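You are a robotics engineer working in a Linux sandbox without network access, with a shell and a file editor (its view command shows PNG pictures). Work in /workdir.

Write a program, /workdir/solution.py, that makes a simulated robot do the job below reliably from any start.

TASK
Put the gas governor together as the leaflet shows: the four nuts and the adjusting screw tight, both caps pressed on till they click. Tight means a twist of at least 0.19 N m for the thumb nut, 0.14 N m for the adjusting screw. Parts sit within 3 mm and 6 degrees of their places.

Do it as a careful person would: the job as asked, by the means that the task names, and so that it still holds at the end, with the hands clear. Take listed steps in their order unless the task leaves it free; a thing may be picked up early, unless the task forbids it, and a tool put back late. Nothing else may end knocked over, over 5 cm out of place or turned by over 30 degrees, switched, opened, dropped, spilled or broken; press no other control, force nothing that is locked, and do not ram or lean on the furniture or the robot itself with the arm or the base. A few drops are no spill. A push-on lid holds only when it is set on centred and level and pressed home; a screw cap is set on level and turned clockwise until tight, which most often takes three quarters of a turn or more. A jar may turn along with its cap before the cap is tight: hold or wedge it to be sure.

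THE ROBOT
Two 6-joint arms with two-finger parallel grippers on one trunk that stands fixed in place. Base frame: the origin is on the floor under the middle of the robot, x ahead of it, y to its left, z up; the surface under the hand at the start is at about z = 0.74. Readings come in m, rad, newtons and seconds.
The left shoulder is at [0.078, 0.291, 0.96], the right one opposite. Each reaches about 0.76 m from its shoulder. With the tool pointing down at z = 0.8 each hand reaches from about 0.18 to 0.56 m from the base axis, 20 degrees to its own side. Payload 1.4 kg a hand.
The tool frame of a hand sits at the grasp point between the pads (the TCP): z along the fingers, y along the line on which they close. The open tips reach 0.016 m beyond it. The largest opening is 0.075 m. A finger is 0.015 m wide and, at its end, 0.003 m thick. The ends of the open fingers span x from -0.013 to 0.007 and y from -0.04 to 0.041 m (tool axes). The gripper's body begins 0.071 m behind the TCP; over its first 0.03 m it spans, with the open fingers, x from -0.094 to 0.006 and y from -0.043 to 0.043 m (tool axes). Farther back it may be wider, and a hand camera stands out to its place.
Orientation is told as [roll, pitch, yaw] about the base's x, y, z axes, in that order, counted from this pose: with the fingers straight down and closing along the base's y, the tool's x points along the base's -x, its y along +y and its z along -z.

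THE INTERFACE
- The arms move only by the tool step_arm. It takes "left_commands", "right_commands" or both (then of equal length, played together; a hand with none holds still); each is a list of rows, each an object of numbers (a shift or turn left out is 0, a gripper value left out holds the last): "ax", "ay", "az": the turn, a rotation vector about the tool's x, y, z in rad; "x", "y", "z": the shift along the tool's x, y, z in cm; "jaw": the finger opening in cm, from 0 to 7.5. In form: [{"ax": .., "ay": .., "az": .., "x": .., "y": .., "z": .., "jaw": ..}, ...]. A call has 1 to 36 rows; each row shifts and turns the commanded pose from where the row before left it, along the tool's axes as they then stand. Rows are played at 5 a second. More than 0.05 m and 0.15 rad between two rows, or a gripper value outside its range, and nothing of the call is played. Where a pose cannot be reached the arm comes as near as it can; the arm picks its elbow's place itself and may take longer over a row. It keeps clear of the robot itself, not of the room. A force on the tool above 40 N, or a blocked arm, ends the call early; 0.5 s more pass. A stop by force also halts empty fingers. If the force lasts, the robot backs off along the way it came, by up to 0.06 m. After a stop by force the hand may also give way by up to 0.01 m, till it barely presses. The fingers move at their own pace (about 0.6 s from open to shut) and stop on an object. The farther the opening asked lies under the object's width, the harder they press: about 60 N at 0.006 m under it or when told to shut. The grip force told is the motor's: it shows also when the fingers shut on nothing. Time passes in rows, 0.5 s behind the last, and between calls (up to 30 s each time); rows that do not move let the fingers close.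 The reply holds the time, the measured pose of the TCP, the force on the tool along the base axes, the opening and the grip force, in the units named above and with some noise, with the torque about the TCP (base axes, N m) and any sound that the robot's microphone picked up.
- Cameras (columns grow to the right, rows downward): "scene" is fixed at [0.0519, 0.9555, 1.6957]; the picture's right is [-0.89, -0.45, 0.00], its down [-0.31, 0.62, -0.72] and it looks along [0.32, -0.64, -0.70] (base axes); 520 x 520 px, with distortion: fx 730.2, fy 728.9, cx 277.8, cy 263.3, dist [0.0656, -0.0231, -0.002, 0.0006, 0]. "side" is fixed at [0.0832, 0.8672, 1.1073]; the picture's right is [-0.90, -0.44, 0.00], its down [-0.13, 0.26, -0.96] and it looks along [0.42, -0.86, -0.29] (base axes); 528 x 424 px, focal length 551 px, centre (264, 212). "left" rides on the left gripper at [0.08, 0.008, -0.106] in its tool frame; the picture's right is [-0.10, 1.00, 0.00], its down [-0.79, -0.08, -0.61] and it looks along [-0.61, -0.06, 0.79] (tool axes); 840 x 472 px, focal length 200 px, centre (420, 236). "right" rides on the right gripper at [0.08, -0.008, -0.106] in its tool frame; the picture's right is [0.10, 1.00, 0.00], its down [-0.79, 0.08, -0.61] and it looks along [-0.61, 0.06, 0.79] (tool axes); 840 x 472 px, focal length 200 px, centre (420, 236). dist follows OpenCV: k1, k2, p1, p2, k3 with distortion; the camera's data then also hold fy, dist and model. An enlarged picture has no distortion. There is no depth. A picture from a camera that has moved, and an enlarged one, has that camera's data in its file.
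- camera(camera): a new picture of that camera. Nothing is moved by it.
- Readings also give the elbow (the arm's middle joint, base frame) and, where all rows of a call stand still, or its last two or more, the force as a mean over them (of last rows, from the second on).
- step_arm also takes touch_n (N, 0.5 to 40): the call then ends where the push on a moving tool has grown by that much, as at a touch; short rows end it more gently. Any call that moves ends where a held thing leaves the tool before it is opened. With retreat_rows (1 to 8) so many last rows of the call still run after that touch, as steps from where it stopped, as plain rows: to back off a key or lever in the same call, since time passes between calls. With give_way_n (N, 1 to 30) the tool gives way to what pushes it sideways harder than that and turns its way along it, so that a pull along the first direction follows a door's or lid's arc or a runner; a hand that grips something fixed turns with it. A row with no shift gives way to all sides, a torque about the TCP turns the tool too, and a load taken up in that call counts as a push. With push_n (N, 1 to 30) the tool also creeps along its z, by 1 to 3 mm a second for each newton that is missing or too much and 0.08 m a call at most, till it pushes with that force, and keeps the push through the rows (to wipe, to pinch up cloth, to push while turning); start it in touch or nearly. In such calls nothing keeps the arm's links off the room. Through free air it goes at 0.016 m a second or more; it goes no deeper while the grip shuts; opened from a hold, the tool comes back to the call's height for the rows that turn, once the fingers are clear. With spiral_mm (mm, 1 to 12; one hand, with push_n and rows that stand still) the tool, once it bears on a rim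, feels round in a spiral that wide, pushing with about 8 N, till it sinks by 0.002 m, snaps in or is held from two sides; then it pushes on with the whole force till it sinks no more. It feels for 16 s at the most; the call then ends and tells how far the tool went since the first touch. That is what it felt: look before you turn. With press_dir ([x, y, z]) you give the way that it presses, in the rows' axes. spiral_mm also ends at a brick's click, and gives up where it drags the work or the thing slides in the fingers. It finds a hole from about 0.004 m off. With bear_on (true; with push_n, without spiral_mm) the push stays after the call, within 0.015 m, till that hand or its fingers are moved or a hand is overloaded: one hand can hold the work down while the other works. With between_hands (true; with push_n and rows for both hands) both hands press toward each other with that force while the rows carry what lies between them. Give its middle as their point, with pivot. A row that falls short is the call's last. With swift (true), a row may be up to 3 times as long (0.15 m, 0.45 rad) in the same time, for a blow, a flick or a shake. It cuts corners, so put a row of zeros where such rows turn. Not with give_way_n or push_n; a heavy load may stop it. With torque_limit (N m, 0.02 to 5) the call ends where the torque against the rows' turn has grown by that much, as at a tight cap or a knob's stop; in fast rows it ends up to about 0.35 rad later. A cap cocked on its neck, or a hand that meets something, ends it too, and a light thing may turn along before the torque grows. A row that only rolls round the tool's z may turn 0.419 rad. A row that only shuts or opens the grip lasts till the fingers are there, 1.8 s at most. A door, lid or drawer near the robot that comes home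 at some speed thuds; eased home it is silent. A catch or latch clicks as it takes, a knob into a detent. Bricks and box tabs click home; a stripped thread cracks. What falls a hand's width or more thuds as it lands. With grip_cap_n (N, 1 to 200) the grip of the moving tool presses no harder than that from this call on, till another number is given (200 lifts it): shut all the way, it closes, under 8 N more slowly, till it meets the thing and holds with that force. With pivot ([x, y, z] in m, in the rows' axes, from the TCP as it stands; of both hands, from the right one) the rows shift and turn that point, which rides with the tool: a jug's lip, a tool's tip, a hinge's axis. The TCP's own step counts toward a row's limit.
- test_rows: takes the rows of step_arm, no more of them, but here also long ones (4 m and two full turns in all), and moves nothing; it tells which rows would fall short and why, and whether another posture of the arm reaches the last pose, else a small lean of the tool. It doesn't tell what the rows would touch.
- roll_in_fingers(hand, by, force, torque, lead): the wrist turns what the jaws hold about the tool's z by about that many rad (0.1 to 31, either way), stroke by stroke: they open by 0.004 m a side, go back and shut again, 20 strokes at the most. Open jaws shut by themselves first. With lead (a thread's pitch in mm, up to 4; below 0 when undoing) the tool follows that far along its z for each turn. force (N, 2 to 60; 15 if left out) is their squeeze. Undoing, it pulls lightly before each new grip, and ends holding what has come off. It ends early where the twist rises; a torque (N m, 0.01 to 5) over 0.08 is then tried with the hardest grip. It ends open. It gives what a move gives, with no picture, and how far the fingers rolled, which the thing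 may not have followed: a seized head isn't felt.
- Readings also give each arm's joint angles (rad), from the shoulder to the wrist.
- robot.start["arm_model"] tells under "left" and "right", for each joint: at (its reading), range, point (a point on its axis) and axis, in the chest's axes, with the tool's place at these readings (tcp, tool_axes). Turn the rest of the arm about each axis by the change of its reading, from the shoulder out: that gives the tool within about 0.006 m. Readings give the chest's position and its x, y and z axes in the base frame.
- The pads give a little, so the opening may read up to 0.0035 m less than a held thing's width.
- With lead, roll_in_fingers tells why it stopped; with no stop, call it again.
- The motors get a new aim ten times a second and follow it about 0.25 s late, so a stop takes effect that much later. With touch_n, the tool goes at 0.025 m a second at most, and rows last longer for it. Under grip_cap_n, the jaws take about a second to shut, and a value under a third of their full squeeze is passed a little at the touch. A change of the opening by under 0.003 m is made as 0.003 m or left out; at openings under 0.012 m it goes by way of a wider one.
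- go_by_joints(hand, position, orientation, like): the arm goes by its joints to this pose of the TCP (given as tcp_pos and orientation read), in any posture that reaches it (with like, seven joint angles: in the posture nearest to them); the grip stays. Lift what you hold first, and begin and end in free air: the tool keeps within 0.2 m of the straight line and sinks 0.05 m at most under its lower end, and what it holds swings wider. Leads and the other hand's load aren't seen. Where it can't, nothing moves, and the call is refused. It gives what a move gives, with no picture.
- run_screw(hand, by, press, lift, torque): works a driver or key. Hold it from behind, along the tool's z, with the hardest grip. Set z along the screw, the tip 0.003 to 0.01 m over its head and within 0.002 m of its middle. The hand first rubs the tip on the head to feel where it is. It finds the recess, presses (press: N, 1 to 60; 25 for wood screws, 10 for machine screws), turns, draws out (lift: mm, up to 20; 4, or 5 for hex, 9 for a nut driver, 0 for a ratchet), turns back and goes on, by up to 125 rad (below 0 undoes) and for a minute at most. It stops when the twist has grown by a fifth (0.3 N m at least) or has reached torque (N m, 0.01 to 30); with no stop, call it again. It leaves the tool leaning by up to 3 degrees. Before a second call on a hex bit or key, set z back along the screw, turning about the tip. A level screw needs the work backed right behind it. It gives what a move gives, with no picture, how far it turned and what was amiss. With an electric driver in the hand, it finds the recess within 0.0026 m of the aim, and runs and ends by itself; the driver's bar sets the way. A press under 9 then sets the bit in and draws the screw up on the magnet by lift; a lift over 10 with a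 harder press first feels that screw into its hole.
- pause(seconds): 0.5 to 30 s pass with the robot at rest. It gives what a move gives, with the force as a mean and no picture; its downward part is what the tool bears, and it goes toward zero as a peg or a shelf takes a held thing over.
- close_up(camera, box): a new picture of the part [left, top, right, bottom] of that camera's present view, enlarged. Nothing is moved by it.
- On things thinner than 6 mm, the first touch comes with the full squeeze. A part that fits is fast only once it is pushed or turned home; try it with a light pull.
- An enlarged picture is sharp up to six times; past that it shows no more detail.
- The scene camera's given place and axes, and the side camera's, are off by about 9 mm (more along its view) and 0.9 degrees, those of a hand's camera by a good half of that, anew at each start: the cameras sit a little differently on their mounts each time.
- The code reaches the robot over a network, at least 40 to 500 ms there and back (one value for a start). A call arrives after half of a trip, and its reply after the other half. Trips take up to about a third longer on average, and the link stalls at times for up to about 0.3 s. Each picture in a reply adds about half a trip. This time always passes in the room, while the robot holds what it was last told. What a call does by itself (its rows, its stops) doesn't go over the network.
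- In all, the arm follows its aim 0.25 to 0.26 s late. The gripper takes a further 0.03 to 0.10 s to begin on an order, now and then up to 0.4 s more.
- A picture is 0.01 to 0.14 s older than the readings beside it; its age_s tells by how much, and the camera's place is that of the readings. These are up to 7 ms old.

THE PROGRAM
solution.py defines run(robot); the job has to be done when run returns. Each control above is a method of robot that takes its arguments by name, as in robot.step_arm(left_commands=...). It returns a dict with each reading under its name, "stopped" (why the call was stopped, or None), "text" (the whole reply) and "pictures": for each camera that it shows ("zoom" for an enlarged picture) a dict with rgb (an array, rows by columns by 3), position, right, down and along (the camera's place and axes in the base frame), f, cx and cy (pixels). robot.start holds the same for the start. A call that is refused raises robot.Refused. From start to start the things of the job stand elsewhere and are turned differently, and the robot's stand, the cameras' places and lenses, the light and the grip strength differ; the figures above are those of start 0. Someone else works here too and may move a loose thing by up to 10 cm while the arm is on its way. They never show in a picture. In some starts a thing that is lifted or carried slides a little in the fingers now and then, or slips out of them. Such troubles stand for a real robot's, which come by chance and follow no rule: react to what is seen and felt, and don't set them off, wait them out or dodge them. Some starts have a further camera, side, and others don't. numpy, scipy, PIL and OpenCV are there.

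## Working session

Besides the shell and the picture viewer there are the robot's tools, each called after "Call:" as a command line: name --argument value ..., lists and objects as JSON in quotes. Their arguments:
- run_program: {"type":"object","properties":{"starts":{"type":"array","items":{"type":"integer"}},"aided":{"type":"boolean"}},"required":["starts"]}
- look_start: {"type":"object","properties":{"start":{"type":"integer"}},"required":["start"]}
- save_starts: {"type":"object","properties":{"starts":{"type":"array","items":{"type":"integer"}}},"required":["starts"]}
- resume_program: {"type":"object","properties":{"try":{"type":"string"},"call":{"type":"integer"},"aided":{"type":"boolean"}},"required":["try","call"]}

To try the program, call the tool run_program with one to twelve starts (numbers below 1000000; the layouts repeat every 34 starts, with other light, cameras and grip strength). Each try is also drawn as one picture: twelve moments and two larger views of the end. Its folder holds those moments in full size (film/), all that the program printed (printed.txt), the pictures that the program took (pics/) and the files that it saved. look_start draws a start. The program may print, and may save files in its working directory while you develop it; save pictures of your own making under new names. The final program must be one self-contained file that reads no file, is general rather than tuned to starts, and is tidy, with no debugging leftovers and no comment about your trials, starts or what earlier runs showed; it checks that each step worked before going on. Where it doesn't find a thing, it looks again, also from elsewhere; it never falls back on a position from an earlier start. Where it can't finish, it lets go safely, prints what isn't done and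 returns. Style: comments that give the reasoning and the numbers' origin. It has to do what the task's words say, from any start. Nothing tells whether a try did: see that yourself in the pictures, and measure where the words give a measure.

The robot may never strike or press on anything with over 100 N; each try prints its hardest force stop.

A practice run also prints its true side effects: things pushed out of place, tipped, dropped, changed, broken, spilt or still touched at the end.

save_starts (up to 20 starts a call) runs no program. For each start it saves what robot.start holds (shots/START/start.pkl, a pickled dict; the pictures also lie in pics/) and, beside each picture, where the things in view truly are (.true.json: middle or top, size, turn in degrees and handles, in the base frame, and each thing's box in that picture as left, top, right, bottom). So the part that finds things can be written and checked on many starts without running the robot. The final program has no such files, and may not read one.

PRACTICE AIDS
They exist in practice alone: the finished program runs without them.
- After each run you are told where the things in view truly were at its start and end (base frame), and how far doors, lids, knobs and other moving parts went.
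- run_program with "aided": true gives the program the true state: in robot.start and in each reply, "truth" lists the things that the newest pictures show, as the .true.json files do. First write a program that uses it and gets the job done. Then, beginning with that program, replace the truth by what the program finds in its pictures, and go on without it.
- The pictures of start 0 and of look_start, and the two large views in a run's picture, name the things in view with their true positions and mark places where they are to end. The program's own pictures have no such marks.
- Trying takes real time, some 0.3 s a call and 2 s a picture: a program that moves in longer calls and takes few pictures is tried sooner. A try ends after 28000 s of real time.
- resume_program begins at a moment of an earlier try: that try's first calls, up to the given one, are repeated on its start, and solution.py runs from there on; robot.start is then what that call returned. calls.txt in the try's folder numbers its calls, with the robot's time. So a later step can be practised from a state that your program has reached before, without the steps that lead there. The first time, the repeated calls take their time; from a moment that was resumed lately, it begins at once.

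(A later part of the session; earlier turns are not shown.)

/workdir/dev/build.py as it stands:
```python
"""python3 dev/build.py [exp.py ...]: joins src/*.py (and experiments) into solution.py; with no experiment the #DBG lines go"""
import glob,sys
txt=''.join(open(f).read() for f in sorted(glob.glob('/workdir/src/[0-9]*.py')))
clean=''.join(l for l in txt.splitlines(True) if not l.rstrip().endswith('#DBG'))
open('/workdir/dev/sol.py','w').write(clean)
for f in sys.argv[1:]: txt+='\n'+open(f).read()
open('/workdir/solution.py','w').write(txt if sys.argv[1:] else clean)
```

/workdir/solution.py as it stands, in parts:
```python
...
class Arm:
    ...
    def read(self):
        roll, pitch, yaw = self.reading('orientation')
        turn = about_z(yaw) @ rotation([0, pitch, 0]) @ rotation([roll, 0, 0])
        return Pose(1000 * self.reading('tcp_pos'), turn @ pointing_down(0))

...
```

```bash
cd /workdir && cat dev/e23.py; ls -d runs/070*
```

```text
def run(robot):
    """stress: drops parts next to things and recovers them"""
    H=Assembler(robot);t0=_time.time();seed=int(abs(robot.start['left_tcp_pos'][0]+robot.start['right_tcp_pos'][1])*1e4);rng=np.random.default_rng(seed)
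    ALL=leaflet();by={s.name:s for s in ALL};late=seed%2
    H.calibrate();H.calibrate=lambda:None
    def only(step):
        swings=H.workers(step);part=min(H.parts_for(step),key=lambda p:(p is not H.want,min(a.distance(p.pose.t) for a in swings)))
        if H.want is not None and H.want.pose is None and H.want in H.bench.things: raise Trouble('still missing')
        H.got=H.fetch(part,list(swings));H.steps=[]
    H.want=None
    if late:
        do=H.do;H.steps=ALL[5:]
        def first(step): do(step);H.steps=[]
        H.do=first;H.assemble();kinds=['thumb nut']*4+['adjusting screw','test point cap','dust cap']
    else:
        H.do=only;H.assemble();H.empty_hands();kinds=['filter ring','valve spindle','valve spindle','spring','spring','spring button']
    H.suits=lambda *a:True;H.bench.pinned=lambda:set();H.do=only
    while H.link.reply['time_s']<2300 and kinds:
        name=rng.choice(kinds);step=[s for s in leaflet() if s.name==name][0];H.want=None
        try:
            H.empty_hands();H.steps=[step];H.assemble()
        except Trouble as e: say('PREP FAILED',name,e);kinds=[k for k in kinds if k!=name];continue
        arm=H.got;g=arm.grasp;part=g.thing;body=H.bench.body;mode=rng.choice(['body','body','body','furn','part']);r=part.shape.radius
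        for _ in range(20000):
            xy=rng.uniform([230,-560],[680,560]);there=Thing(name,standing(xy));cell=Plan.cells(xy);others=H.bench.others(body)
            if H.bench.on_mat[cell]<r+4 or arm.distance(xy)>500 or arm.distance(xy)<240: continue
            gb,gp,gf=there.gaps([body])[0],there.gaps(others).min(),H.bench.unblocked[cell]-r
            if min(gb,gp,gf)<2 or {'body':gb,'part':gp,'furn':gf}[mode]>22: continue
            tilt=rng.choice([0,.45,.6,.7]);axes=pointing_down(arm.bearing(xy)+rng.uniform(-1.2,1.2),tilt)
            tool=Pose([0,0,0],axes);tool=tool.moved(np.r_[xy,800]-(tool@g.grip)@[0,0,part.shape.height/2]);top=H.above(arm,tool)
            if np.linalg.norm(top.t[:2]-tool.t[:2])<1 and arm.margin(top)>.03 and H.leeway(arm,top,Gripper(75).hull())>15 and clearance(top@Gripper(75).hull(),H.bench.others())>8: break
        else: continue
        try: H.travel(arm,top)
        except Trouble as e: say('slipped on the way',e)
        if arm.grasp: arm.jaws(g.width+20);arm.grasp=None;H.bench.things.append(part);part.pose=None
        H.link.call('pause',seconds=2);H.park(arm)
        T=[dict(t,name=NAMES.get(t['name'],t['name'])) for t in robot.camera(camera='scene').get('truth',[])]
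        T=[t for t in T if t['name']==name and all(np.linalg.norm(np.array(t['centre'][:2])*1000-o.pose.t[:2])>9 for o in H.bench.others() if o.name==name)]
        t=min(T,key=lambda t:np.linalg.norm(np.array(t['centre'][:2])*1000-xy),default=None)
        what='%s %s aim %s true %s'%(name,mode,np.round(xy).astype(int),t and (np.round(np.array(t['centre'])*1000).astype(int).tolist(),t['tilt'],'gap %.0f'%Thing(name,standing(np.array(t['centre'])*1000)).gaps([body])[0]))
        start=H.link.reply['time_s'];say('DROP',what,start);H.want=part;H.steps=[step]
        ready=H.ready;H.ready=lambda s:ready(s) and part.pose is not None
        try: H.assemble();say('RESULT ok',what,start,round(H.link.reply['time_s']-start))
        except Trouble as e:
            say('RESULT FAIL',what,start,e);kinds.remove(name)
            if name!='thumb nut' : kinds=[k for k in kinds if k!=name]
            if part in H.bench.things and part.pose is None: H.bench.things.remove(part)
            elif part in H.bench.things: H.bench.things.remove(part)
        H.ready=ready
        H.bench.things=[t for t in H.bench.things if t.pose or t is body]
    say('DONE',H.link.reply['time_s'],'real',round(_time.time()-t0));H.leave()
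runs/070_start170
runs/070_start171
runs/070_start172
runs/070_start173
runs/070_start174
runs/070_start175
runs/070_start176
runs/070_start177
runs/070_start178
runs/070_start179
runs/070_start180
runs/070_start181
```

```bash
cd /workdir && python3 dev/build.py dev/dbg.py dev/e23.py && python3 -c "import ast;ast.parse(open('solution.py').read())"
```

```text
(no output)
```

Call:
run_program --starts '[198,181,182,183,184,185,186,187,188,189,190,192]' --aided true

```text
start 198: the program ran to its end; ended at 3490 s after 2086 calls; force stops 0; side effects: none; picture: runs/074_start198/film.png
truly, at the start (base frame, m): governor body middle [0.323, -0.248, 0.775], turned -93.0 degrees; filter ring middle [0.527, -0.283, 0.756], turned -54.0 degrees; valve spindle middle [0.56, 0.029, 0.762], turned 121.0 degrees; diaphragm middle [0.424, 0.214, 0.75], turned -67.0 degrees; spring middle [0.404, -0.08, 0.759], turned -123.0 degrees; spring button middle [0.479, -0.056, 0.747], turned -131.0 degrees; governor cover middle [0.509, -0.402, 0.775], turned 66.0 degrees; thumb nut middle [0.664, -0.366, 0.746], turned -97.0 degrees; thumb nut middle [0.538, -0.123, 0.746], turned -87.0 degrees; thumb nut middle [0.595, -0.268, 0.746], turned -40.0 degrees; thumb nut middle [0.33, -0.032, 0.746], turned -173.0 degrees; adjusting screw middle [0.582, -0.07, 0.752], turned 59.0 degrees; dust cap middle [0.389, -0.393, 0.753], turned -132.0 degrees; test point cap middle [0.643, 0.225, 0.749], turned -57.0 degrees; swirl disc middle [0.495, 0.52, 0.791], turned -90.0 degrees; swirl disc rest middle [0.495, 0.52, 0.745], turned -90.0 degrees
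truly, at the end (base frame, m):

start 181: the program ran to its end; ended at 2563 s after 1710 calls; force stops 0; side effects: gv adjuster on the floor; picture: runs/074_start181/film.png
truly, at the start (base frame, m): governor body middle [0.538, -0.13, 0.775], turned 159.0 degrees; filter ring middle [0.341, 0.322, 0.756], turned -119.0 degrees; valve spindle middle [0.309, 0.128, 0.762], turned 11.0 degrees; diaphragm middle [0.534, 0.193, 0.75], turned 155.0 degrees; spring middle [0.393, 0.161, 0.759], turned -136.0 degrees; spring button middle [0.42, 0.069, 0.747], turned 36.0 degrees; governor cover middle [0.361, -0.198, 0.775], turned -144.0 degrees; thumb nut middle [0.347, 0.004, 0.746], turned 104.0 degrees; thumb nut middle [0.571, -0.437, 0.746], turned -6.0 degrees; thumb nut middle [0.46, -0.384, 0.746], turned 62.0 degrees; thumb nut middle [0.44, -0.315, 0.746], turned -176.0 degrees; adjusting screw middle [0.633, -0.289, 0.752], turned -157.0 degrees; dust cap middle [0.57, 0.031, 0.753], turned 174.0 degrees; test point cap middle [0.434, -0.013, 0.749], turned 123.0 degrees; swirl disc middle [0.495, 0.62, 0.791], turned -90.0 degrees; swirl disc rest middle [0.495, 0.62, 0.745], turned -90.0 degrees
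truly, at the end (base frame, m): governor body middle [0.344, -0.012, 0.775], turned 91.0 degrees; filter ring middle [0.341, 0.322, 0.756], turned -119.0 degrees; valve spindle middle [0.309, 0.129, 0.762], turned 11.0 degrees; diaphragm middle [0.534, 0.193, 0.75], turned 155.0 degrees; spring middle [0.393, 0.161, 0.759], turned -136.0 degrees; spring button middle [0.42, 0.069, 0.747], turned 36.0 degrees; governor cover middle [0.344, -0.013, 0.821], turned -90.0 degrees; thumb nut middle [0.483, -0.258, 0.746], turned 63.0 degrees; thumb nut middle [0.587, -0.433, 0.746], turned 24.0 degrees; thumb nut middle [0.46, -0.384, 0.746], turned 62.0 degrees; thumb nut middle [0.698, 0.68, 0.752], turned -118.0 degrees; adjusting screw middle [1.616, -0.228, 0.014], turned -110.0 degrees; dust cap middle [0.731, 0.341, 0.762], turned 115.0 degrees; test point cap middle [0.358, 0.073, 0.748], turned 99.0 degrees; swirl disc middle [0.495, 0.62, 0.791], turned -90.0 degrees; swirl disc rest middle [0.495, 0.62, 0.745], turned -90.0 degrees

start 182: the program ran to its end; ended at 2449 s after 1681 calls; force stops 0; side effects: gv nut2 on the floor; picture: runs/074_start182/film.png
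truly, at the start (base frame, m): governor body middle [0.656, 0.026, 0.775], turned -71.0 degrees; filter ring middle [0.474, 0.124, 0.756], turned 72.0 degrees; valve spindle middle [0.577, 0.228, 0.762], turned -171.0 degrees; diaphragm middle [0.341, 0.329, 0.75], turned -129.0 degrees; spring middle [0.338, 0.103, 0.759], turned -164.0 degrees; spring button middle [0.515, 0.297, 0.747], turned -172.0 degrees; governor cover middle [0.405, -0.046, 0.775], turned 111.0 degrees; thumb nut middle [0.45, 0.265, 0.746], turned -46.0 degrees; thumb nut middle [0.303, 0.037, 0.746], turned -55.0 degrees; thumb nut middle [0.484, -0.14, 0.746], turned -119.0 degrees; thumb nut middle [0.575, -0.071, 0.746], turned -49.0 degrees; adjusting screw middle [0.663, -0.168, 0.752], turned -19.0 degrees; dust cap middle [0.598, -0.145, 0.753], turned 148.0 degrees; test point cap middle [0.223, 0.21, 0.749], turned -58.0 degrees; swirl disc middle [0.053, 0.506, 0.791], turned -45.0 degrees; parts bin middle [0.41, 0.608, 0.8], turned -49.0 degrees
truly, at the end (base frame, m): governor body middle [0.367, -0.004, 0.775], turned 2.0 degrees; filter ring middle [0.474, 0.124, 0.756], turned 72.0 degrees; valve spindle middle [0.577, 0.228, 0.762], turned -171.0 degrees; diaphragm middle [0.341, 0.329, 0.75], turned -129.0 degrees; spring middle [0.338, 0.103, 0.759], turned -164.0 degrees; spring button middle [0.515, 0.297, 0.747], turned -172.0 degrees; governor cover middle [0.367, -0.005, 0.821], turned -178.0 degrees; thumb nut middle [0.246, 0.055, 0.746], turned -31.0 degrees; thumb nut middle [0.043, -0.337, 0.006], turned 178.0 degrees; thumb nut middle [0.488, -0.213, 0.746], turned -127.0 degrees; thumb nut middle [0.575, -0.071, 0.746], turned -49.0 degrees; adjusting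 screw middle [0.442, -0.11, 0.752], turned 86.0 degrees; dust cap middle [0.443, -0.169, 0.753], turned -106.0 degrees; test point cap middle [0.305, 0.545, 0.747], turned 88.0 degrees; swirl disc middle [0.053, 0.506, 0.791], turned -45.0 degrees; parts bin middle [0.41, 0.608, 0.8], turned -49.0 degrees

start 183: the program ran to its end; ended at 2462 s after 2174 calls; force stops 0; side effects: gv adjuster was dropped, not set down; picture: runs/074_start183/film.png
truly, at the start (base frame, m): governor body middle [0.478, 0.166, 0.775], turned -88.0 degrees; filter ring middle [0.519, 0.513, 0.756], turned -24.0 degrees; valve spindle middle [0.37, 0.118, 0.762], turned 70.0 degrees; diaphragm middle [0.511, 0.353, 0.75], turned 106.0 degrees; spring middle [0.376, 0.396, 0.759], turned -82.0 degrees; spring button middle [0.283, 0.371, 0.747], turned 105.0 degrees; governor cover middle [0.543, -0.047, 0.775], turned 146.0 degrees; thumb nut middle [0.353, -0.008, 0.746], turned 119.0 degrees; thumb nut middle [0.292, 0.29, 0.746], turned 25.0 degrees; thumb nut middle [0.287, -0.157, 0.746], turned -101.0 degrees; thumb nut middle [0.266, 0.026, 0.746], turned -104.0 degrees; adjusting screw middle [0.623, 0.154, 0.752], turned -80.0 degrees; dust cap middle [0.552, -0.171, 0.753], turned 116.0 degrees; test point cap middle [0.425, 0.295, 0.749], turned 168.0 degrees
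truly, at the end (base frame, m): governor body middle [0.433, 0.197, 0.775], turned -15.0 degrees; filter ring middle [0.519, 0.513, 0.756], turned -24.0 degrees; valve spindle middle [0.291, -0.051, 0.762], turned 44.0 degrees; diaphragm middle [0.511, 0.353, 0.75], turned 106.0 degrees; spring middle [0.376, 0.396, 0.759], turned -82.0 degrees; spring button middle [0.283, 0.371, 0.747], turned 105.0 degrees; governor cover middle [0.433, 0.198, 0.821], turned 75.0 degrees; thumb nut middle [0.353, -0.008, 0.746], turned 119.0 degrees; thumb nut middle [0.401, 0.377, 0.746], turned 165.0 degrees; thumb nut middle [0.287, -0.157, 0.746], turned -101.0 degrees; thumb nut middle [0.266, 0.026, 0.746], turned -104.0 degrees; adjusting screw middle [0.35, 0.31, 0.752], turned -25.0 degrees; dust cap middle [0.35, 0.087, 0.753], turned -36.0 degrees; test point cap middle [0.427, 0.073, 0.749], turned -163.0 degrees
While clearing the hands: the dust cap is not in the fingers.

start 184: the program ran to its end; ended at 2397 s after 1887 calls; force stops 0; side effects: gv spring on the floor; picture: runs/074_start184/film.png
truly, at the start (base frame, m): governor body middle [0.602, 0.126, 0.775], turned -39.0 degrees; filter ring middle [0.383, 0.338, 0.756], turned -31.0 degrees; valve spindle middle [0.499, 0.297, 0.762], turned 8.0 degrees; diaphragm middle [0.42, -0.057, 0.75], turned 17.0 degrees; spring middle [0.438, 0.185, 0.759], turned -165.0 degrees; spring button middle [0.532, -0.018, 0.747], turned -67.0 degrees; governor cover middle [0.575, -0.167, 0.775], turned -67.0 degrees; thumb nut middle [0.718, -0.31, 0.746], turned 104.0 degrees; thumb nut middle [0.442, 0.038, 0.746], turned 16.0 degrees; thumb nut middle [0.443, -0.292, 0.746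], turned 98.0 degrees; thumb nut middle [0.661, -0.057, 0.746], turned 104.0 degrees; adjusting screw middle [0.382, -0.248, 0.752], turned -111.0 degrees; dust cap middle [0.555, -0.333, 0.753], turned -40.0 degrees; test point cap middle [0.341, 0.098, 0.749], turned 78.0 degrees; swirl disc middle [0.545, 0.62, 0.791], turned -90.0 degrees; swirl disc rest middle [0.545, 0.62, 0.745], turned -90.0 degrees
truly, at the end (base frame, m): governor body middle [0.396, 0.458, 0.775], turned 25.0 degrees; filter ring middle [0.469, 0.281, 0.756], turned 13.0 degrees; valve spindle middle [0.355, -0.058, 0.763], turned -25.0 degrees; diaphragm middle [0.42, -0.057, 0.75], turned 17.0 degrees; spring middle [-0.079, 0.419, 0.012], turned -171.0 degrees; spring button middle [0.469, 0.37, 0.748], turned -131.0 degrees; governor cover middle [0.575, -0.167, 0.775], turned -67.0 degrees; thumb nut middle [0.718, -0.31, 0.746], turned 104.0 degrees; thumb nut middle [0.442, 0.038, 0.746], turned 16.0 degrees; thumb nut middle [0.443, -0.292, 0.746], turned 98.0 degrees; thumb nut middle [0.661, -0.057, 0.746], turned 104.0 degrees; adjusting screw middle [0.382, -0.248, 0.752], turned -111.0 degrees; dust cap middle [0.555, -0.333, 0.753], turned -40.0 degrees; test point cap middle [0.367, 0.015, 0.749], turned 42.0 degrees; swirl disc middle [0.545, 0.62, 0.791], turned -90.0 degrees; swirl disc rest middle [0.545, 0.62, 0.745], turned -90.0 degrees

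start 185: the program ran to its end; ended at 2410 s after 1762 calls; force stops 0; side effects: none; picture: runs/074_start185/film.png
truly, at the start (base frame, m): governor body middle [0.541, -0.294, 0.775], turned 48.0 degrees; filter ring middle [0.252, 0.094, 0.756], turned -121.0 degrees; valve spindle middle [0.266, 0.232, 0.762], turned 8.0 degrees; diaphragm middle [0.482, 0.195, 0.75], turned 25.0 degrees; spring middle [0.41, 0.306, 0.759], turned 60.0 degrees; spring button middle [0.612, 0.275, 0.747], turned -156.0 degrees; governor cover middle [0.482, -0.018, 0.775], turned -71.0 degrees; thumb nut middle [0.353, 0.04, 0.746], turned -68.0 degrees; thumb nut middle [0.416, -0.175, 0.746], turned -74.0 degrees; thumb nut middle [0.384, -0.293, 0.746], turned -77.0 degrees; thumb nut middle [0.271, -0.072, 0.746], turned 47.0 degrees; adjusting screw middle [0.43, -0.121, 0.752], turned -139.0 degrees; dust cap middle [0.592, -0.075, 0.753], turned -7.0 degrees; test point cap middle [0.567, 0.355, 0.749], turned 83.0 degrees; swirl disc middle [0.445, 0.67, 0.791], turned -90.0 degrees; swirl disc rest middle [0.445, 0.67, 0.745], turned -90.0 degrees
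truly, at the end (base frame, m): governor body middle [0.363, -0.01, 0.775], turned 90.0 degrees; filter ring middle [0.351, -0.213, 0.756], turned -87.0 degrees; valve spindle middle [0.427, 0.309, 0.762], turned -133.0 degrees; diaphragm middle [0.482, 0.195, 0.75], turned 25.0 degrees; spring middle [0.33, 0.062, 0.761], turned 128.0 degrees; spring button middle [0.322, 0.131, 0.748], turned 91.0 degrees; governor cover middle [0.492, 0.066, 0.775], turned -70.0 degrees; thumb nut middle [0.322, -0.14, 0.746], turned -85.0 degrees; thumb nut middle [0.416, -0.175, 0.746], turned -74.0 degrees; thumb nut middle [0.384, -0.293, 0.746], turned -77.0 degrees; thumb nut middle [0.271, -0.072, 0.746], turned 47.0 degrees; adjusting screw middle [0.43, -0.121, 0.752], turned -139.0 degrees; dust cap middle [0.592, -0.075, 0.753], turned -7.0 degrees; test point cap middle [0.567, 0.355, 0.749], turned 83.0 degrees; swirl disc middle [0.445, 0.67, 0.791], turned -90.0 degrees; swirl disc rest middle [0.445, 0.67, 0.745], turned -90.0 degrees

start 186: the program ran to its end; ended at 2888 s after 2145 calls; force stops 0; side effects: none; picture: runs/074_start186/film.png
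truly, at the start (base frame, m): governor body middle [0.575, -0.03, 0.775], turned 170.0 degrees; filter ring middle [0.553, 0.184, 0.756], turned -93.0 degrees; valve spindle middle [0.441, 0.169, 0.762], turned 67.0 degrees; diaphragm middle [0.378, 0.008, 0.75], turned -94.0 degrees; spring middle [0.653, 0.077, 0.759], turned -59.0 degrees; spring button middle [0.585, 0.083, 0.747], turned 172.0 degrees; governor cover middle [0.536, -0.213, 0.775], turned 96.0 degrees; thumb nut middle [0.323, -0.197, 0.746], turned -53.0 degrees; thumb nut middle [0.397, -0.144, 0.746], turned -145.0 degrees; thumb nut middle [0.409, -0.089, 0.746], turned -137.0 degrees; thumb nut middle [0.337, -0.147, 0.746], turned -154.0 degrees; adjusting screw middle [0.617, -0.298, 0.752], turned -89.0 degrees; dust cap middle [0.448, -0.38, 0.753], turned -30.0 degrees; test point cap middle [0.525, 0.136, 0.749], turned -160.0 degrees; swirl disc middle [0.495, 0.62, 0.791], turned -90.0 degrees; swirl disc rest middle [0.495, 0.62, 0.745], turned -90.0 degrees
truly, at the end (base frame, m):

start 187: the program ran to its end; ended at 2526 s after 1893 calls; force stops 0; side effects: none; picture: runs/074_start187/film.png
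truly, at the start (base frame, m): governor body middle [0.533, 0.063, 0.775], turned -85.0 degrees; filter ring middle [0.555, -0.126, 0.756], turned 29.0 degrees; valve spindle middle [0.578, 0.345, 0.762], turned -180.0 degrees; diaphragm middle [0.324, 0.138, 0.75], turned -65.0 degrees; spring middle [0.576, 0.201, 0.759], turned -127.0 degrees; spring button middle [0.429, -0.001, 0.747], turned -71.0 degrees; governor cover middle [0.499, -0.305, 0.775], turned -3.0 degrees; thumb nut middle [0.592, -0.336, 0.746], turned 178.0 degrees; thumb nut middle [0.261, -0.004, 0.746], turned 177.0 degrees; thumb nut middle [0.441, -0.103, 0.746], turned -54.0 degrees; thumb nut middle [0.432, -0.171, 0.746], turned 122.0 degrees; adjusting screw middle [0.361, -0.12, 0.752], turned -151.0 degrees; dust cap middle [0.312, -0.227, 0.753], turned 56.0 degrees; test point cap middle [0.345, 0.254, 0.749], turned -61.0 degrees; swirl disc middle [0.445, 0.67, 0.791], turned -90.0 degrees; swirl disc rest middle [0.445, 0.67, 0.745], turned -90.0 degrees
truly, at the end (base frame, m): governor body middle [0.344, -0.004, 0.775], turned 0.0 degrees; filter ring middle [0.555, -0.126, 0.756], turned 29.0 degrees; valve spindle middle [0.578, 0.345, 0.762], turned -180.0 degrees; diaphragm middle [0.324, 0.138, 0.75], turned -65.0 degrees; spring middle [0.576, 0.201, 0.759], turned -127.0 degrees; spring button middle [0.243, 0.06, 0.748], turned -17.0 degrees; governor cover middle [0.345, -0.003, 0.821], turned 0.0 degrees; thumb nut middle [0.592, -0.336, 0.746], turned 178.0 degrees; thumb nut middle [0.424, 0.221, 0.746], turned -9.0 degrees; thumb nut middle [0.378, -0.212, 0.746], turned -88.0 degrees; thumb nut middle [0.432, -0.171, 0.746], turned 122.0 degrees; adjusting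 screw middle [0.377, -0.288, 0.752], turned 31.0 degrees; dust cap middle [0.361, -0.123, 0.753], turned -83.0 degrees; test point cap middle [0.345, 0.254, 0.749], turned -61.0 degrees; swirl disc middle [0.445, 0.67, 0.791], turned -90.0 degrees; swirl disc rest middle [0.445, 0.67, 0.745], turned -90.0 degrees

start 188: the program ran to its end; ended at 2719 s after 2007 calls; force stops 0; side effects: none; picture: runs/074_start188/film.png
truly, at the start (base frame, m): governor body middle [0.513, 0.154, 0.775], turned -91.0 degrees; filter ring middle [0.409, 0.045, 0.756], turned 26.0 degrees; valve spindle middle [0.305, 0.518, 0.762], turned 162.0 degrees; diaphragm middle [0.535, 0.431, 0.75], turned 174.0 degrees; spring middle [0.384, 0.22, 0.759], turned 121.0 degrees; spring button middle [0.511, 0.297, 0.747], turned 149.0 degrees; governor cover middle [0.317, 0.351, 0.775], turned 144.0 degrees; thumb nut middle [0.27, -0.031, 0.746], turned -161.0 degrees; thumb nut middle [0.545, -0.029, 0.746], turned 113.0 degrees; thumb nut middle [0.613, 0.118, 0.746], turned 72.0 degrees; thumb nut middle [0.416, -0.042, 0.746], turned 147.0 degrees; adjusting screw middle [0.394, -0.131, 0.752], turned -76.0 degrees; dust cap middle [0.506, -0.207, 0.753], turned 87.0 degrees; test point cap middle [0.377, 0.468, 0.749], turned 122.0 degrees
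truly, at the end (base frame, m): governor body middle [0.313, 0.055, 0.775], turned -90.0 degrees; filter ring middle [0.351, -0.2, 0.756], turned 18.0 degrees; valve spindle middle [0.32, -0.126, 0.762], turned -75.0 degrees; diaphragm middle [0.535, 0.431, 0.75], turned 174.0 degrees; spring middle [0.259, -0.002, 0.759], turned 7.0 degrees; spring button middle [0.498, 0.381, 0.749], turned -100.0 degrees; governor cover middle [0.317, 0.351, 0.775], turned 144.0 degrees; thumb nut middle [0.263, -0.081, 0.746], turned -165.0 degrees; thumb nut middle [0.545, -0.029, 0.746], turned 113.0 degrees; thumb nut middle [0.613, 0.118, 0.746], turned 72.0 degrees; thumb nut middle [0.416, -0.042, 0.746], turned 147.0 degrees; adjusting screw middle [0.394, -0.131, 0.752], turned -76.0 degrees; dust cap middle [0.506, -0.207, 0.753], turned 87.0 degrees; test point cap middle [0.377, 0.468, 0.749], turned 122.0 degrees

start 189: the program ran to its end; ended at 2560 s after 1840 calls; force stops 0; side effects: gv nut2 on the floor; picture: runs/074_start189/film.png
truly, at the start (base frame, m): governor body middle [0.498, -0.071, 0.775], turned 92.0 degrees; filter ring middle [0.41, 0.135, 0.756], turned 173.0 degrees; valve spindle middle [0.582, -0.14, 0.762], turned 102.0 degrees; diaphragm middle [0.409, 0.302, 0.75], turned -11.0 degrees; spring middle [0.51, 0.121, 0.759], turned -91.0 degrees; spring button middle [0.631, 0.212, 0.747], turned -115.0 degrees; governor cover middle [0.335, -0.287, 0.775], turned -81.0 degrees; thumb nut middle [0.556, -0.253, 0.746], turned 144.0 degrees; thumb nut middle [0.346, 0.014, 0.746], turned -176.0 degrees; thumb nut middle [0.643, -0.348, 0.746], turned -92.0 degrees; thumb nut middle [0.518, -0.201, 0.746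], turned -99.0 degrees; adjusting screw middle [0.405, -0.144, 0.752], turned -10.0 degrees; dust cap middle [0.546, -0.375, 0.753], turned 133.0 degrees; test point cap middle [0.542, 0.18, 0.749], turned -87.0 degrees; swirl disc middle [0.495, 0.62, 0.791], turned -90.0 degrees; swirl disc rest middle [0.495, 0.62, 0.745], turned -90.0 degrees
truly, at the end (base frame, m): governor body middle [0.359, -0.008, 0.775], turned 90.0 degrees; filter ring middle [0.41, 0.135, 0.756], turned 173.0 degrees; valve spindle middle [0.582, -0.14, 0.762], turned 102.0 degrees; diaphragm middle [0.409, 0.302, 0.75], turned -11.0 degrees; spring middle [0.51, 0.121, 0.759], turned -91.0 degrees; spring button middle [0.631, 0.212, 0.747], turned -115.0 degrees; governor cover middle [0.359, -0.009, 0.821], turned 0.0 degrees; thumb nut middle [0.556, -0.253, 0.746], turned 144.0 degrees; thumb nut middle [0.882, 1.132, 0.012], turned 124.0 degrees; thumb nut middle [0.643, -0.348, 0.746], turned -92.0 degrees; thumb nut middle [0.424, 0.288, 0.754], turned 67.0 degrees; adjusting screw middle [0.334, 0.145, 0.752], turned -147.0 degrees; dust cap middle [0.438, -0.126, 0.753], turned 54.0 degrees; test point cap middle [0.542, 0.18, 0.749], turned -87.0 degrees; swirl disc middle [0.495, 0.62, 0.791], turned -90.0 degrees; swirl disc rest middle [0.495, 0.62, 0.745], turned -90.0 degrees

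start 190: the program ran to its end; ended at 2326 s after 1650 calls; force stops 1, the hardest at 69 N; side effects: gv spindle on the floor; picture: runs/074_start190/film.png
truly, at the start (base frame, m): governor body middle [0.595, 0.141, 0.775], turned -85.0 degrees; filter ring middle [0.466, 0.394, 0.756], turned 134.0 degrees; valve spindle middle [0.708, 0.087, 0.762], turned 127.0 degrees; diaphragm middle [0.4, 0.182, 0.75], turned -147.0 degrees; spring middle [0.63, 0.26, 0.759], turned 54.0 degrees; spring button middle [0.7, 0.319, 0.747], turned -37.0 degrees; governor cover middle [0.498, -0.026, 0.775], turned -89.0 degrees; thumb nut middle [0.471, 0.312, 0.746], turned -175.0 degrees; thumb nut middle [0.355, 0.053, 0.746], turned 82.0 degrees; thumb nut middle [0.381, -0.103, 0.746], turned -55.0 degrees; thumb nut middle [0.371, -0.052, 0.746], turned 172.0 degrees; adjusting screw middle [0.485, -0.119, 0.752], turned 52.0 degrees; dust cap middle [0.567, -0.19, 0.753], turned 138.0 degrees; test point cap middle [0.526, 0.246, 0.749], turned 94.0 degrees; swirl disc middle [0.545, 0.77, 0.791], turned -90.0 degrees
truly, at the end (base frame, m): governor body middle [0.398, 0.482, 0.775], turned 29.0 degrees; filter ring middle [0.454, 0.388, 0.756], turned -135.0 degrees; valve spindle middle [0.581, 0.006, 0.022], turned 69.0 degrees; diaphragm middle [0.4, 0.182, 0.75], turned -147.0 degrees; spring middle [0.41, 0.296, 0.759], turned -13.0 degrees; spring button middle [0.365, 0.34, 0.748], turned 180.0 degrees; governor cover middle [0.498, -0.026, 0.775], turned -89.0 degrees; thumb nut middle [0.472, 0.312, 0.746], turned -175.0 degrees; thumb nut middle [0.355, 0.053, 0.746], turned 82.0 degrees; thumb nut middle [0.381,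 -0.103, 0.746], turned -55.0 degrees; thumb nut middle [0.371, -0.052, 0.746], turned 172.0 degrees; adjusting screw middle [0.485, -0.119, 0.752], turned 52.0 degrees; dust cap middle [0.567, -0.19, 0.753], turned 138.0 degrees; test point cap middle [0.526, 0.246, 0.749], turned 94.0 degrees

start 192: the program ran to its end; ended at 2553 s after 1956 calls; force stops 0; side effects: none; picture: runs/074_start192/film.png
truly, at the start (base frame, m): governor body middle [0.532, -0.023, 0.775], turned -180.0 degrees; filter ring middle [0.469, -0.129, 0.756], turned 147.0 degrees; valve spindle middle [0.638, 0.255, 0.762], turned -63.0 degrees; diaphragm middle [0.534, 0.152, 0.75], turned 12.0 degrees; spring middle [0.524, 0.283, 0.759], turned -50.0 degrees; spring button middle [0.47, 0.28, 0.747], turned -54.0 degrees; governor cover middle [0.588, -0.223, 0.775], turned 90.0 degrees; thumb nut middle [0.432, 0.08, 0.746], turned -114.0 degrees; thumb nut middle [0.364, 0.141, 0.746], turned -16.0 degrees; thumb nut middle [0.413, 0.012, 0.746], turned 45.0 degrees; thumb nut middle [0.355, -0.138, 0.746], turned 121.0 degrees; adjusting screw middle [0.327, -0.082, 0.752], turned -65.0 degrees; dust cap middle [0.419, -0.248, 0.753], turned -166.0 degrees; test point cap middle [0.369, 0.063, 0.749], turned 11.0 degrees
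truly, at the end (base frame, m): governor body middle [0.359, 0.291, 0.775], turned 89.0 degrees; filter ring middle [0.469, -0.129, 0.756], turned 147.0 degrees; valve spindle middle [0.638, 0.255, 0.762], turned -63.0 degrees; diaphragm middle [0.534, 0.152, 0.75], turned 12.0 degrees; spring middle [0.524, 0.283, 0.759], turned -50.0 degrees; spring button middle [0.47, 0.28, 0.747], turned -54.0 degrees; governor cover middle [0.358, 0.292, 0.821], turned 179.0 degrees; thumb nut middle [0.472, 0.594, 0.757], turned -15.0 degrees; thumb nut middle [0.513, 0.577, 0.751], turned -19.0 degrees; thumb nut middle [0.413, 0.012, 0.746], turned 45.0 degrees; thumb nut middle [0.355, -0.138, 0.746], turned 121.0 degrees; adjusting screw middle [0.517, 0.173, 0.754], turned 82.0 degrees; dust cap middle [0.419, -0.248, 0.753], turned -166.0 degrees; test point cap middle [0.369, 0.063, 0.749], turned 11.0 degrees; swirl disc middle [0.498, 0.624, 0.791], turned -89.0 degrees; swirl disc rest middle [0.498, 0.624, 0.745], turned -89.0 degrees
```

```bash
cd /workdir && grep -h "RESULT\|PREP FAILED" runs/074_start*/log.txt; ls runs | tail -15; cat dev/e23.py
```

```text
RESULT FAIL test point cap part aim [307  93] true ([358, 73, 748], 90, 'gap -9') 452.1 not found: test point cap
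RESULT FAIL thumb nut body aim [303  71] true ([698, 680, 752], 90, 'gap 680') 966.2 not found: thumb nut
RESULT FAIL dust cap part aim [468 252] true ([731, 341, 762], 90, 'gap 427') 1532.4 not found: dust cap
RESULT FAIL adjusting screw part aim [ 534 -449] true ([1616, -228, 14], 99, 'gap 1214') 2083.5 not found: adjusting screw
RESULT ok adjusting screw body aim [430 -70] true ([450, -103, 752], 0, 'gap 49') 625.9 80
RESULT FAIL thumb nut body aim [259  -4] true ([43, -337, 6], 180, 'gap 383') 763.0 not found: thumb nut
RESULT ok adjusting screw body aim [281  41] true ([260, 117, 752], 180, 'gap 80') 1272.5 198
RESULT FAIL test point cap furn aim [319 506] true ([305, 545, 747], 89, 'gap 494') 1526.2 not found: test point cap
RESULT ok thumb nut body aim [457  36] true ([518, -56, 746], 180, 'gap 69') 2064.7 172
RESULT ok dust cap part aim [455 -59] true ([468, -50, 753], 0, 'gap 15') 2331.6 93
RESULT ok test point cap body aim [353 154] true ([351, 139, 748], 90, 'gap 26') 378.6 165
RESULT ok test point cap body aim [508 137] true ([478, 137, 749], 0, 'gap 3') 583.2 206
RESULT ok thumb nut body aim [524 161] true ([592, 264, 746], 180, 'gap 92') 830.9 162
PREP FAILED thumb nut the thumb nut is not in the fingers
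RESULT ok dust cap body aim [381 125] true ([440, -36, 753], 180, 'gap 153') 1111.7 291
RESULT ok dust cap body aim [322 211] true ([313, 124, 753], 0, 'gap 53') 1444.2 70
RESULT ok adjusting screw body aim [366 274] true ([366, 273, 752], 0, 'gap 20') 1585.9 70
RESULT ok dust cap body aim [361 128] true ([362, 128, 753], 0, 'gap 15') 1698.3 70
RESULT ok adjusting screw body aim [447 108] true ([529, 97, 752], 180, 'gap 54') 1810.3 141
RESULT ok adjusting screw body aim [441 269] true ([407, 353, 754], 99, 'gap 81') 1995.1 173
RESULT ok dust cap body aim [378 120] true ([483, 109, 753], 180, 'gap 13') 2281.0 167
RESULT ok spring part aim [466 284] true ([448, 300, 752], 90, 'gap 104') 310.5 144
RESULT ok valve spindle part aim [336 119] true ([327, 65, 749], 105, 'gap 321') 497.8 180
RESULT FAIL valve spindle part aim [349 -48] true ([355, -58, 763], 5, 'gap 441') 720.3 not found: valve spindle
RESULT ok spring body aim [405 371] true ([384, 360, 752], 90, 'gap 23') 1150.4 247
RESULT ok filter ring body aim [386 546] true ([464, 547, 758], 90, 'gap 22') 1440.5 163
RESULT ok spring button part aim [484  52] true ([470, 48, 747], 180, 'gap 345') 1692.6 168
RESULT ok spring button body aim [437 393] true ([446, 402, 747], 0, 'gap 8') 1904.0 84
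RESULT FAIL spring body aim [318 475] true ([-79, 419, 12], 90, 'gap 386') 2029.7 not found: spring
RESULT ok valve spindle body aim [356  98] true ([380, 160, 749], 105, 'gap 74') 456.3 130
RESULT ok valve spindle part aim [386 281] true ([379, 281, 762], 0, 'gap 194') 635.9 89
RESULT ok spring body aim [367 102] true ([354, 114, 752], 90, 'gap 28') 773.7 174
RESULT ok spring button part aim [237 106] true ([288, 109, 753], 90, 'gap 54') 1039.2 163
RESULT ok spring body aim [ 397 -107] true ([400, -108, 759], 180, 'gap 20') 1249.8 80
RESULT FAIL spring body aim [323  72] true ([330, 62, 761], 127, 'gap -6') 1468.3 not found: spring
RESULT ok filter ring part aim [400 -97] true ([402, -99, 756], 0, 'gap 7') 1937.7 232
RESULT ok valve spindle part aim [553 243] true ([576, 190, 749], 105, 'gap 212') 2219.1 173
RESULT ok thumb nut body aim [ 556 -251] true ([585, -305, 752], 90, 'gap 65') 642.3 434
RESULT ok test point cap body aim [ 498 -183] true ([468, -184, 749], 180, 'gap 5') 1170.5 292
RESULT ok dust cap body aim [ 545 -287] true ([563, -286, 753], 0, 'gap 25') 1512.8 85
RESULT FAIL thumb nut body aim [ 362 -207] true ([379, -229, 746], 180, 'gap -9') 1647.0 the thumb nut could not be brought within reach
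RESULT ok thumb nut body aim [ 356 -284] true ([379, -229, 746], 180, 'gap -9') 2066.8 82
RESULT ok test point cap part aim [ 439 -347] true ([371, -210, 748], 90, 'gap 13') 2192.8 675
RESULT ok dust cap body aim [247 -52] true ([280, -73, 762], 90, 'gap 9') 493.7 304
RESULT ok thumb nut body aim [447  10] true ([500, -110, 746], 180, 'gap 102') 847.3 185
RESULT ok adjusting screw body aim [333 -77] true ([410, -71, 754], 99, 'gap 9') 1085.5 155
RESULT ok thumb nut body aim [237 -28] true ([231, -26, 746], 0, 'gap 24') 1290.0 96
RESULT ok thumb nut body aim [376 -82] true ([418, -112, 752], 90, 'gap 50') 1435.0 406
RESULT ok adjusting screw part aim [ 337 -234] true ([370, -247, 752], 0, 'gap 176') 1892.1 74
RESULT ok thumb nut body aim [425  39] true ([420, 36, 746], 0, 'gap 6') 2021.3 230
RESULT ok dust cap body aim [375  76] true ([372, 77, 753], 0, 'gap 10') 2294.8 209
RESULT ok valve spindle body aim [337 -51] true ([324, -108, 749], 105, 'gap 64') 400.4 119
RESULT ok spring body aim [385  90] true ([395, 86, 759], 0, 'gap 20') 567.1 177
RESULT ok spring body aim [293 147] true ([298, 143, 759], 0, 'gap -0') 787.8 126
RESULT ok filter ring part aim [554 309] true ([626, 272, 758], 90, 'gap 299') 959.9 123
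RESULT FAIL spring body aim [256  -8] true ([259, -2, 759], 0, 'gap -3') 1130.5 not found: spring
RESULT ok filter ring body aim [324 -66] true ([310, -91, 756], 180, 'gap 41') 1547.6 74
RESULT ok filter ring body aim [389  49] true ([391, 72, 756], 180, 'gap 9') 1668.7 166
RESULT FAIL spring button part aim [468 478] true ([498, 381, 749], 172, 'gap 291') 1876.6 not found: spring button
RESULT ok filter ring body aim [261 146] true ([259, 138, 756], 180, 'gap 16') 2236.2 462
RESULT FAIL thumb nut part aim [ 539 -412] true ([927, 1067, 12], 90, 'gap 1127') 605.2 not found: thumb nut
RESULT ok adjusting screw body aim [ 339 -105] true ([435, -75, 754], 99, 'gap 18') 1067.2 282
RESULT ok dust cap body aim [441 -37] true ([431, -61, 753], 0, 'gap 1') 1409.3 86
RESULT ok adjusting screw furn aim [445 559] true ([340, 152, 752], 0, 'gap 66') 1547.0 90
RESULT FAIL thumb nut body aim [293  53] true ([424, 288, 754], 90, 'gap 210') 1696.6 not found: thumb nut
RESULT ok dust cap body aim [307  75] true ([316, 97, 753], 0, 'gap 19') 2140.2 94
RESULT ok dust cap body aim [289  72] true ([351, 105, 762], 90, 'gap 10') 2291.4 248
RESULT FAIL valve spindle body aim [382 403] true ([581, 6, 22], 0, 'gap 445') 385.4 not found: valve spindle
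RESULT ok spring button body aim [384 391] true ([435, 359, 747], 180, 'gap 62') 805.4 181
RESULT ok filter ring body aim [486 479] true ([635, 298, 758], 90, 'gap 219') 1035.8 177
RESULT ok spring button part aim [383  30] true ([385, 32, 747], 0, 'gap 373') 1262.2 90
RESULT ok spring button body aim [351 402] true ([370, 365, 747], 180, 'gap 41') 1403.5 175
RESULT ok spring part aim [442 315] true ([448, 309, 759], 0, 'gap 114') 1727.5 88
RESULT ok spring body aim [389 559] true ([390, 563, 759], 0, 'gap 13') 1866.6 172
RESULT ok filter ring body aim [355 393] true ([316, 357, 758], 90, 'gap 59') 2132.5 174
RESULT FAIL thumb nut body aim [426 235] true ([498, 87, 748], 174, 'gap 166') 432.0 not found: thumb nut
RESULT ok adjusting screw body aim [335 390] true ([383, 397, 754], 99, 'gap 11') 873.4 263
RESULT ok thumb nut furn aim [469 558] true ([475, 587, 757], 180, 'gap 224') 1185.5 165
RESULT ok thumb nut furn aim [484 559] true ([481, 554, 746], 0, 'gap 198') 1401.7 124
RESULT ok thumb nut furn aim [479 558] true ([472, 594, 757], 180, 'gap 229') 1572.9 156
RESULT FAIL adjusting screw part aim [495 224] true ([517, 173, 754], 180, 'gap 117') 1774.8 not found: adjusting screw
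RESULT FAIL thumb nut furn aim [468 559] true ([472, 594, 757], 180, 'gap 228') 2189.5 not found: thumb nut
RESULT ok spring button part aim [297 -41] true ([293, -40, 747], 0, 'gap 115') 342.0 96
RESULT ok valve spindle body aim [ 396 -225] true ([433, -274, 749], 105, 'gap 45') 551.7 207
RESULT ok filter ring part aim [285 -79] true ([402, -119, 756], 180, 'gap 57') 823.5 97
RESULT ok spring body aim [ 337 -146] true ([334, -149, 759], 0, 'gap 4') 1020.9 96
RESULT FAIL valve spindle part aim [ 358 -417] true ([367, -403, 762], 0, 'gap 70') 1180.7 not found: valve spindle
RESULT ok spring part aim [ 505 -494] true ([483, -499, 752], 90, 'gap 215') 1746.5 190
RESULT ok filter ring body aim [ 348 -130] true None 1992.2 170
RESULT ok spring body aim [ 397 -310] true None 2218.0 1249
073_start212
073_start213
073_start214
074_start181
074_start182
074_start183
074_start184
074_start185
074_start186
074_start187
074_start188
074_start189
074_start190
074_start192
074_start198
def run(robot):
    """stress: drops parts next to things and recovers them"""
    H=Assembler(robot);t0=_time.time();seed=int(abs(robot.start['left_tcp_pos'][0]+robot.start['right_tcp_pos'][1])*1e4);rng=np.random.default_rng(seed)
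    ALL=leaflet();by={s.name:s for s in ALL};late=seed%2
    H.calibrate();H.calibrate=lambda:None
    def only(step):
        swings=H.workers(step);part=min(H.parts_for(step),key=lambda p:(p is not H.want,min(a.distance(p.pose.t) for a in swings)))
        if H.want is not None and H.want.pose is None and H.want in H.bench.things: raise Trouble('still missing')
        H.got=H.fetch(part,list(swings));H.steps=[]
    H.want=None
    if late:
        do=H.do;H.steps=ALL[5:]
        def first(step): do(step);H.steps=[]
        H.do=first;H.assemble();kinds=['thumb nut']*4+['adjusting screw','test point cap','dust cap']
    else:
        H.do=only;H.assemble();H.empty_hands();kinds=['filter ring','valve spindle','valve spindle','spring','spring','spring button']
    H.suits=lambda *a:True;H.bench.pinned=lambda:set();H.do=only
    while H.link.reply['time_s']<2300 and kinds:
        name=rng.choice(kinds);step=[s for s in leaflet() if s.name==name][0];H.want=None
        try:
            H.empty_hands();H.steps=[step];H.assemble()
        except Trouble as e: say('PREP FAILED',name,e);kinds=[k for k in kinds if k!=name];continue
        arm=H.got;g=arm.grasp;part=g.thing;body=H.bench.body;mode=rng.choice(['body','body','body','furn','part']);r=part.shape.radius
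        for _ in range(20000):
            xy=rng.uniform([230,-560],[680,560]);there=Thing(name,standing(xy));cell=Plan.cells(xy);others=H.bench.others(body)
            if H.bench.on_mat[cell]<r+4 or arm.distance(xy)>500 or arm.distance(xy)<240: continue
            gb,gp,gf=there.gaps([body])[0],there.gaps(others).min(),H.bench.unblocked[cell]-r
            if min(gb,gp,gf)<2 or {'body':gb,'part':gp,'furn':gf}[mode]>22: continue
            tilt=rng.choice([0,.45,.6,.7]);axes=pointing_down(arm.bearing(xy)+rng.uniform(-1.2,1.2),tilt)
            tool=Pose([0,0,0],axes);tool=tool.moved(np.r_[xy,800]-(tool@g.grip)@[0,0,part.shape.height/2]);top=H.above(arm,tool)
            if np.linalg.norm(top.t[:2]-tool.t[:2])<1 and arm.margin(top)>.03 and H.leeway(arm,top,Gripper(75).hull())>15 and clearance(top@Gripper(75).hull(),H.bench.others())>8: break
        else: continue
        try: H.travel(arm,top)
        except Trouble as e: say('slipped on the way',e)
        if arm.grasp: arm.jaws(g.width+20);arm.grasp=None;H.bench.things.append(part);part.pose=None
        H.link.call('pause',seconds=2);H.park(arm)
        T=[dict(t,name=NAMES.get(t['name'],t['name'])) for t in robot.camera(camera='scene').get('truth',[])]
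        T=[t for t in T if t['name']==name and all(np.linalg.norm(np.array(t['centre'][:2])*1000-o.pose.t[:2])>9 for o in H.bench.others() if o.name==name)]
        t=min(T,key=lambda t:np.linalg.norm(np.array(t['centre'][:2])*1000-xy),default=None)
        what='%s %s aim %s true %s'%(name,mode,np.round(xy).astype(int),t and (np.round(np.array(t['centre'])*1000).astype(int).tolist(),t['tilt'],'gap %.0f'%Thing(name,standing(np.array(t['centre'])*1000)).gaps([body])[0]))
        start=H.link.reply['time_s'];say('DROP',what,start);H.want=part;H.steps=[step]
        ready=H.ready;H.ready=lambda s:ready(s) and part.pose is not None
        try: H.assemble();say('RESULT ok',what,start,round(H.link.reply['time_s']-start))
        except Trouble as e:
            say('RESULT FAIL',what,start,e);kinds.remove(name)
            if name!='thumb nut' : kinds=[k for k in kinds if k!=name]
            if part in H.bench.things and part.pose is None: H.bench.things.remove(part)
            elif part in H.bench.things: H.bench.things.remove(part)
        H.ready=ready
        H.bench.things=[t for t in H.bench.things if t.pose or t is body]
    say('DONE',H.link.reply['time_s'],'real',round(_time.time()-t0));H.leave()
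```

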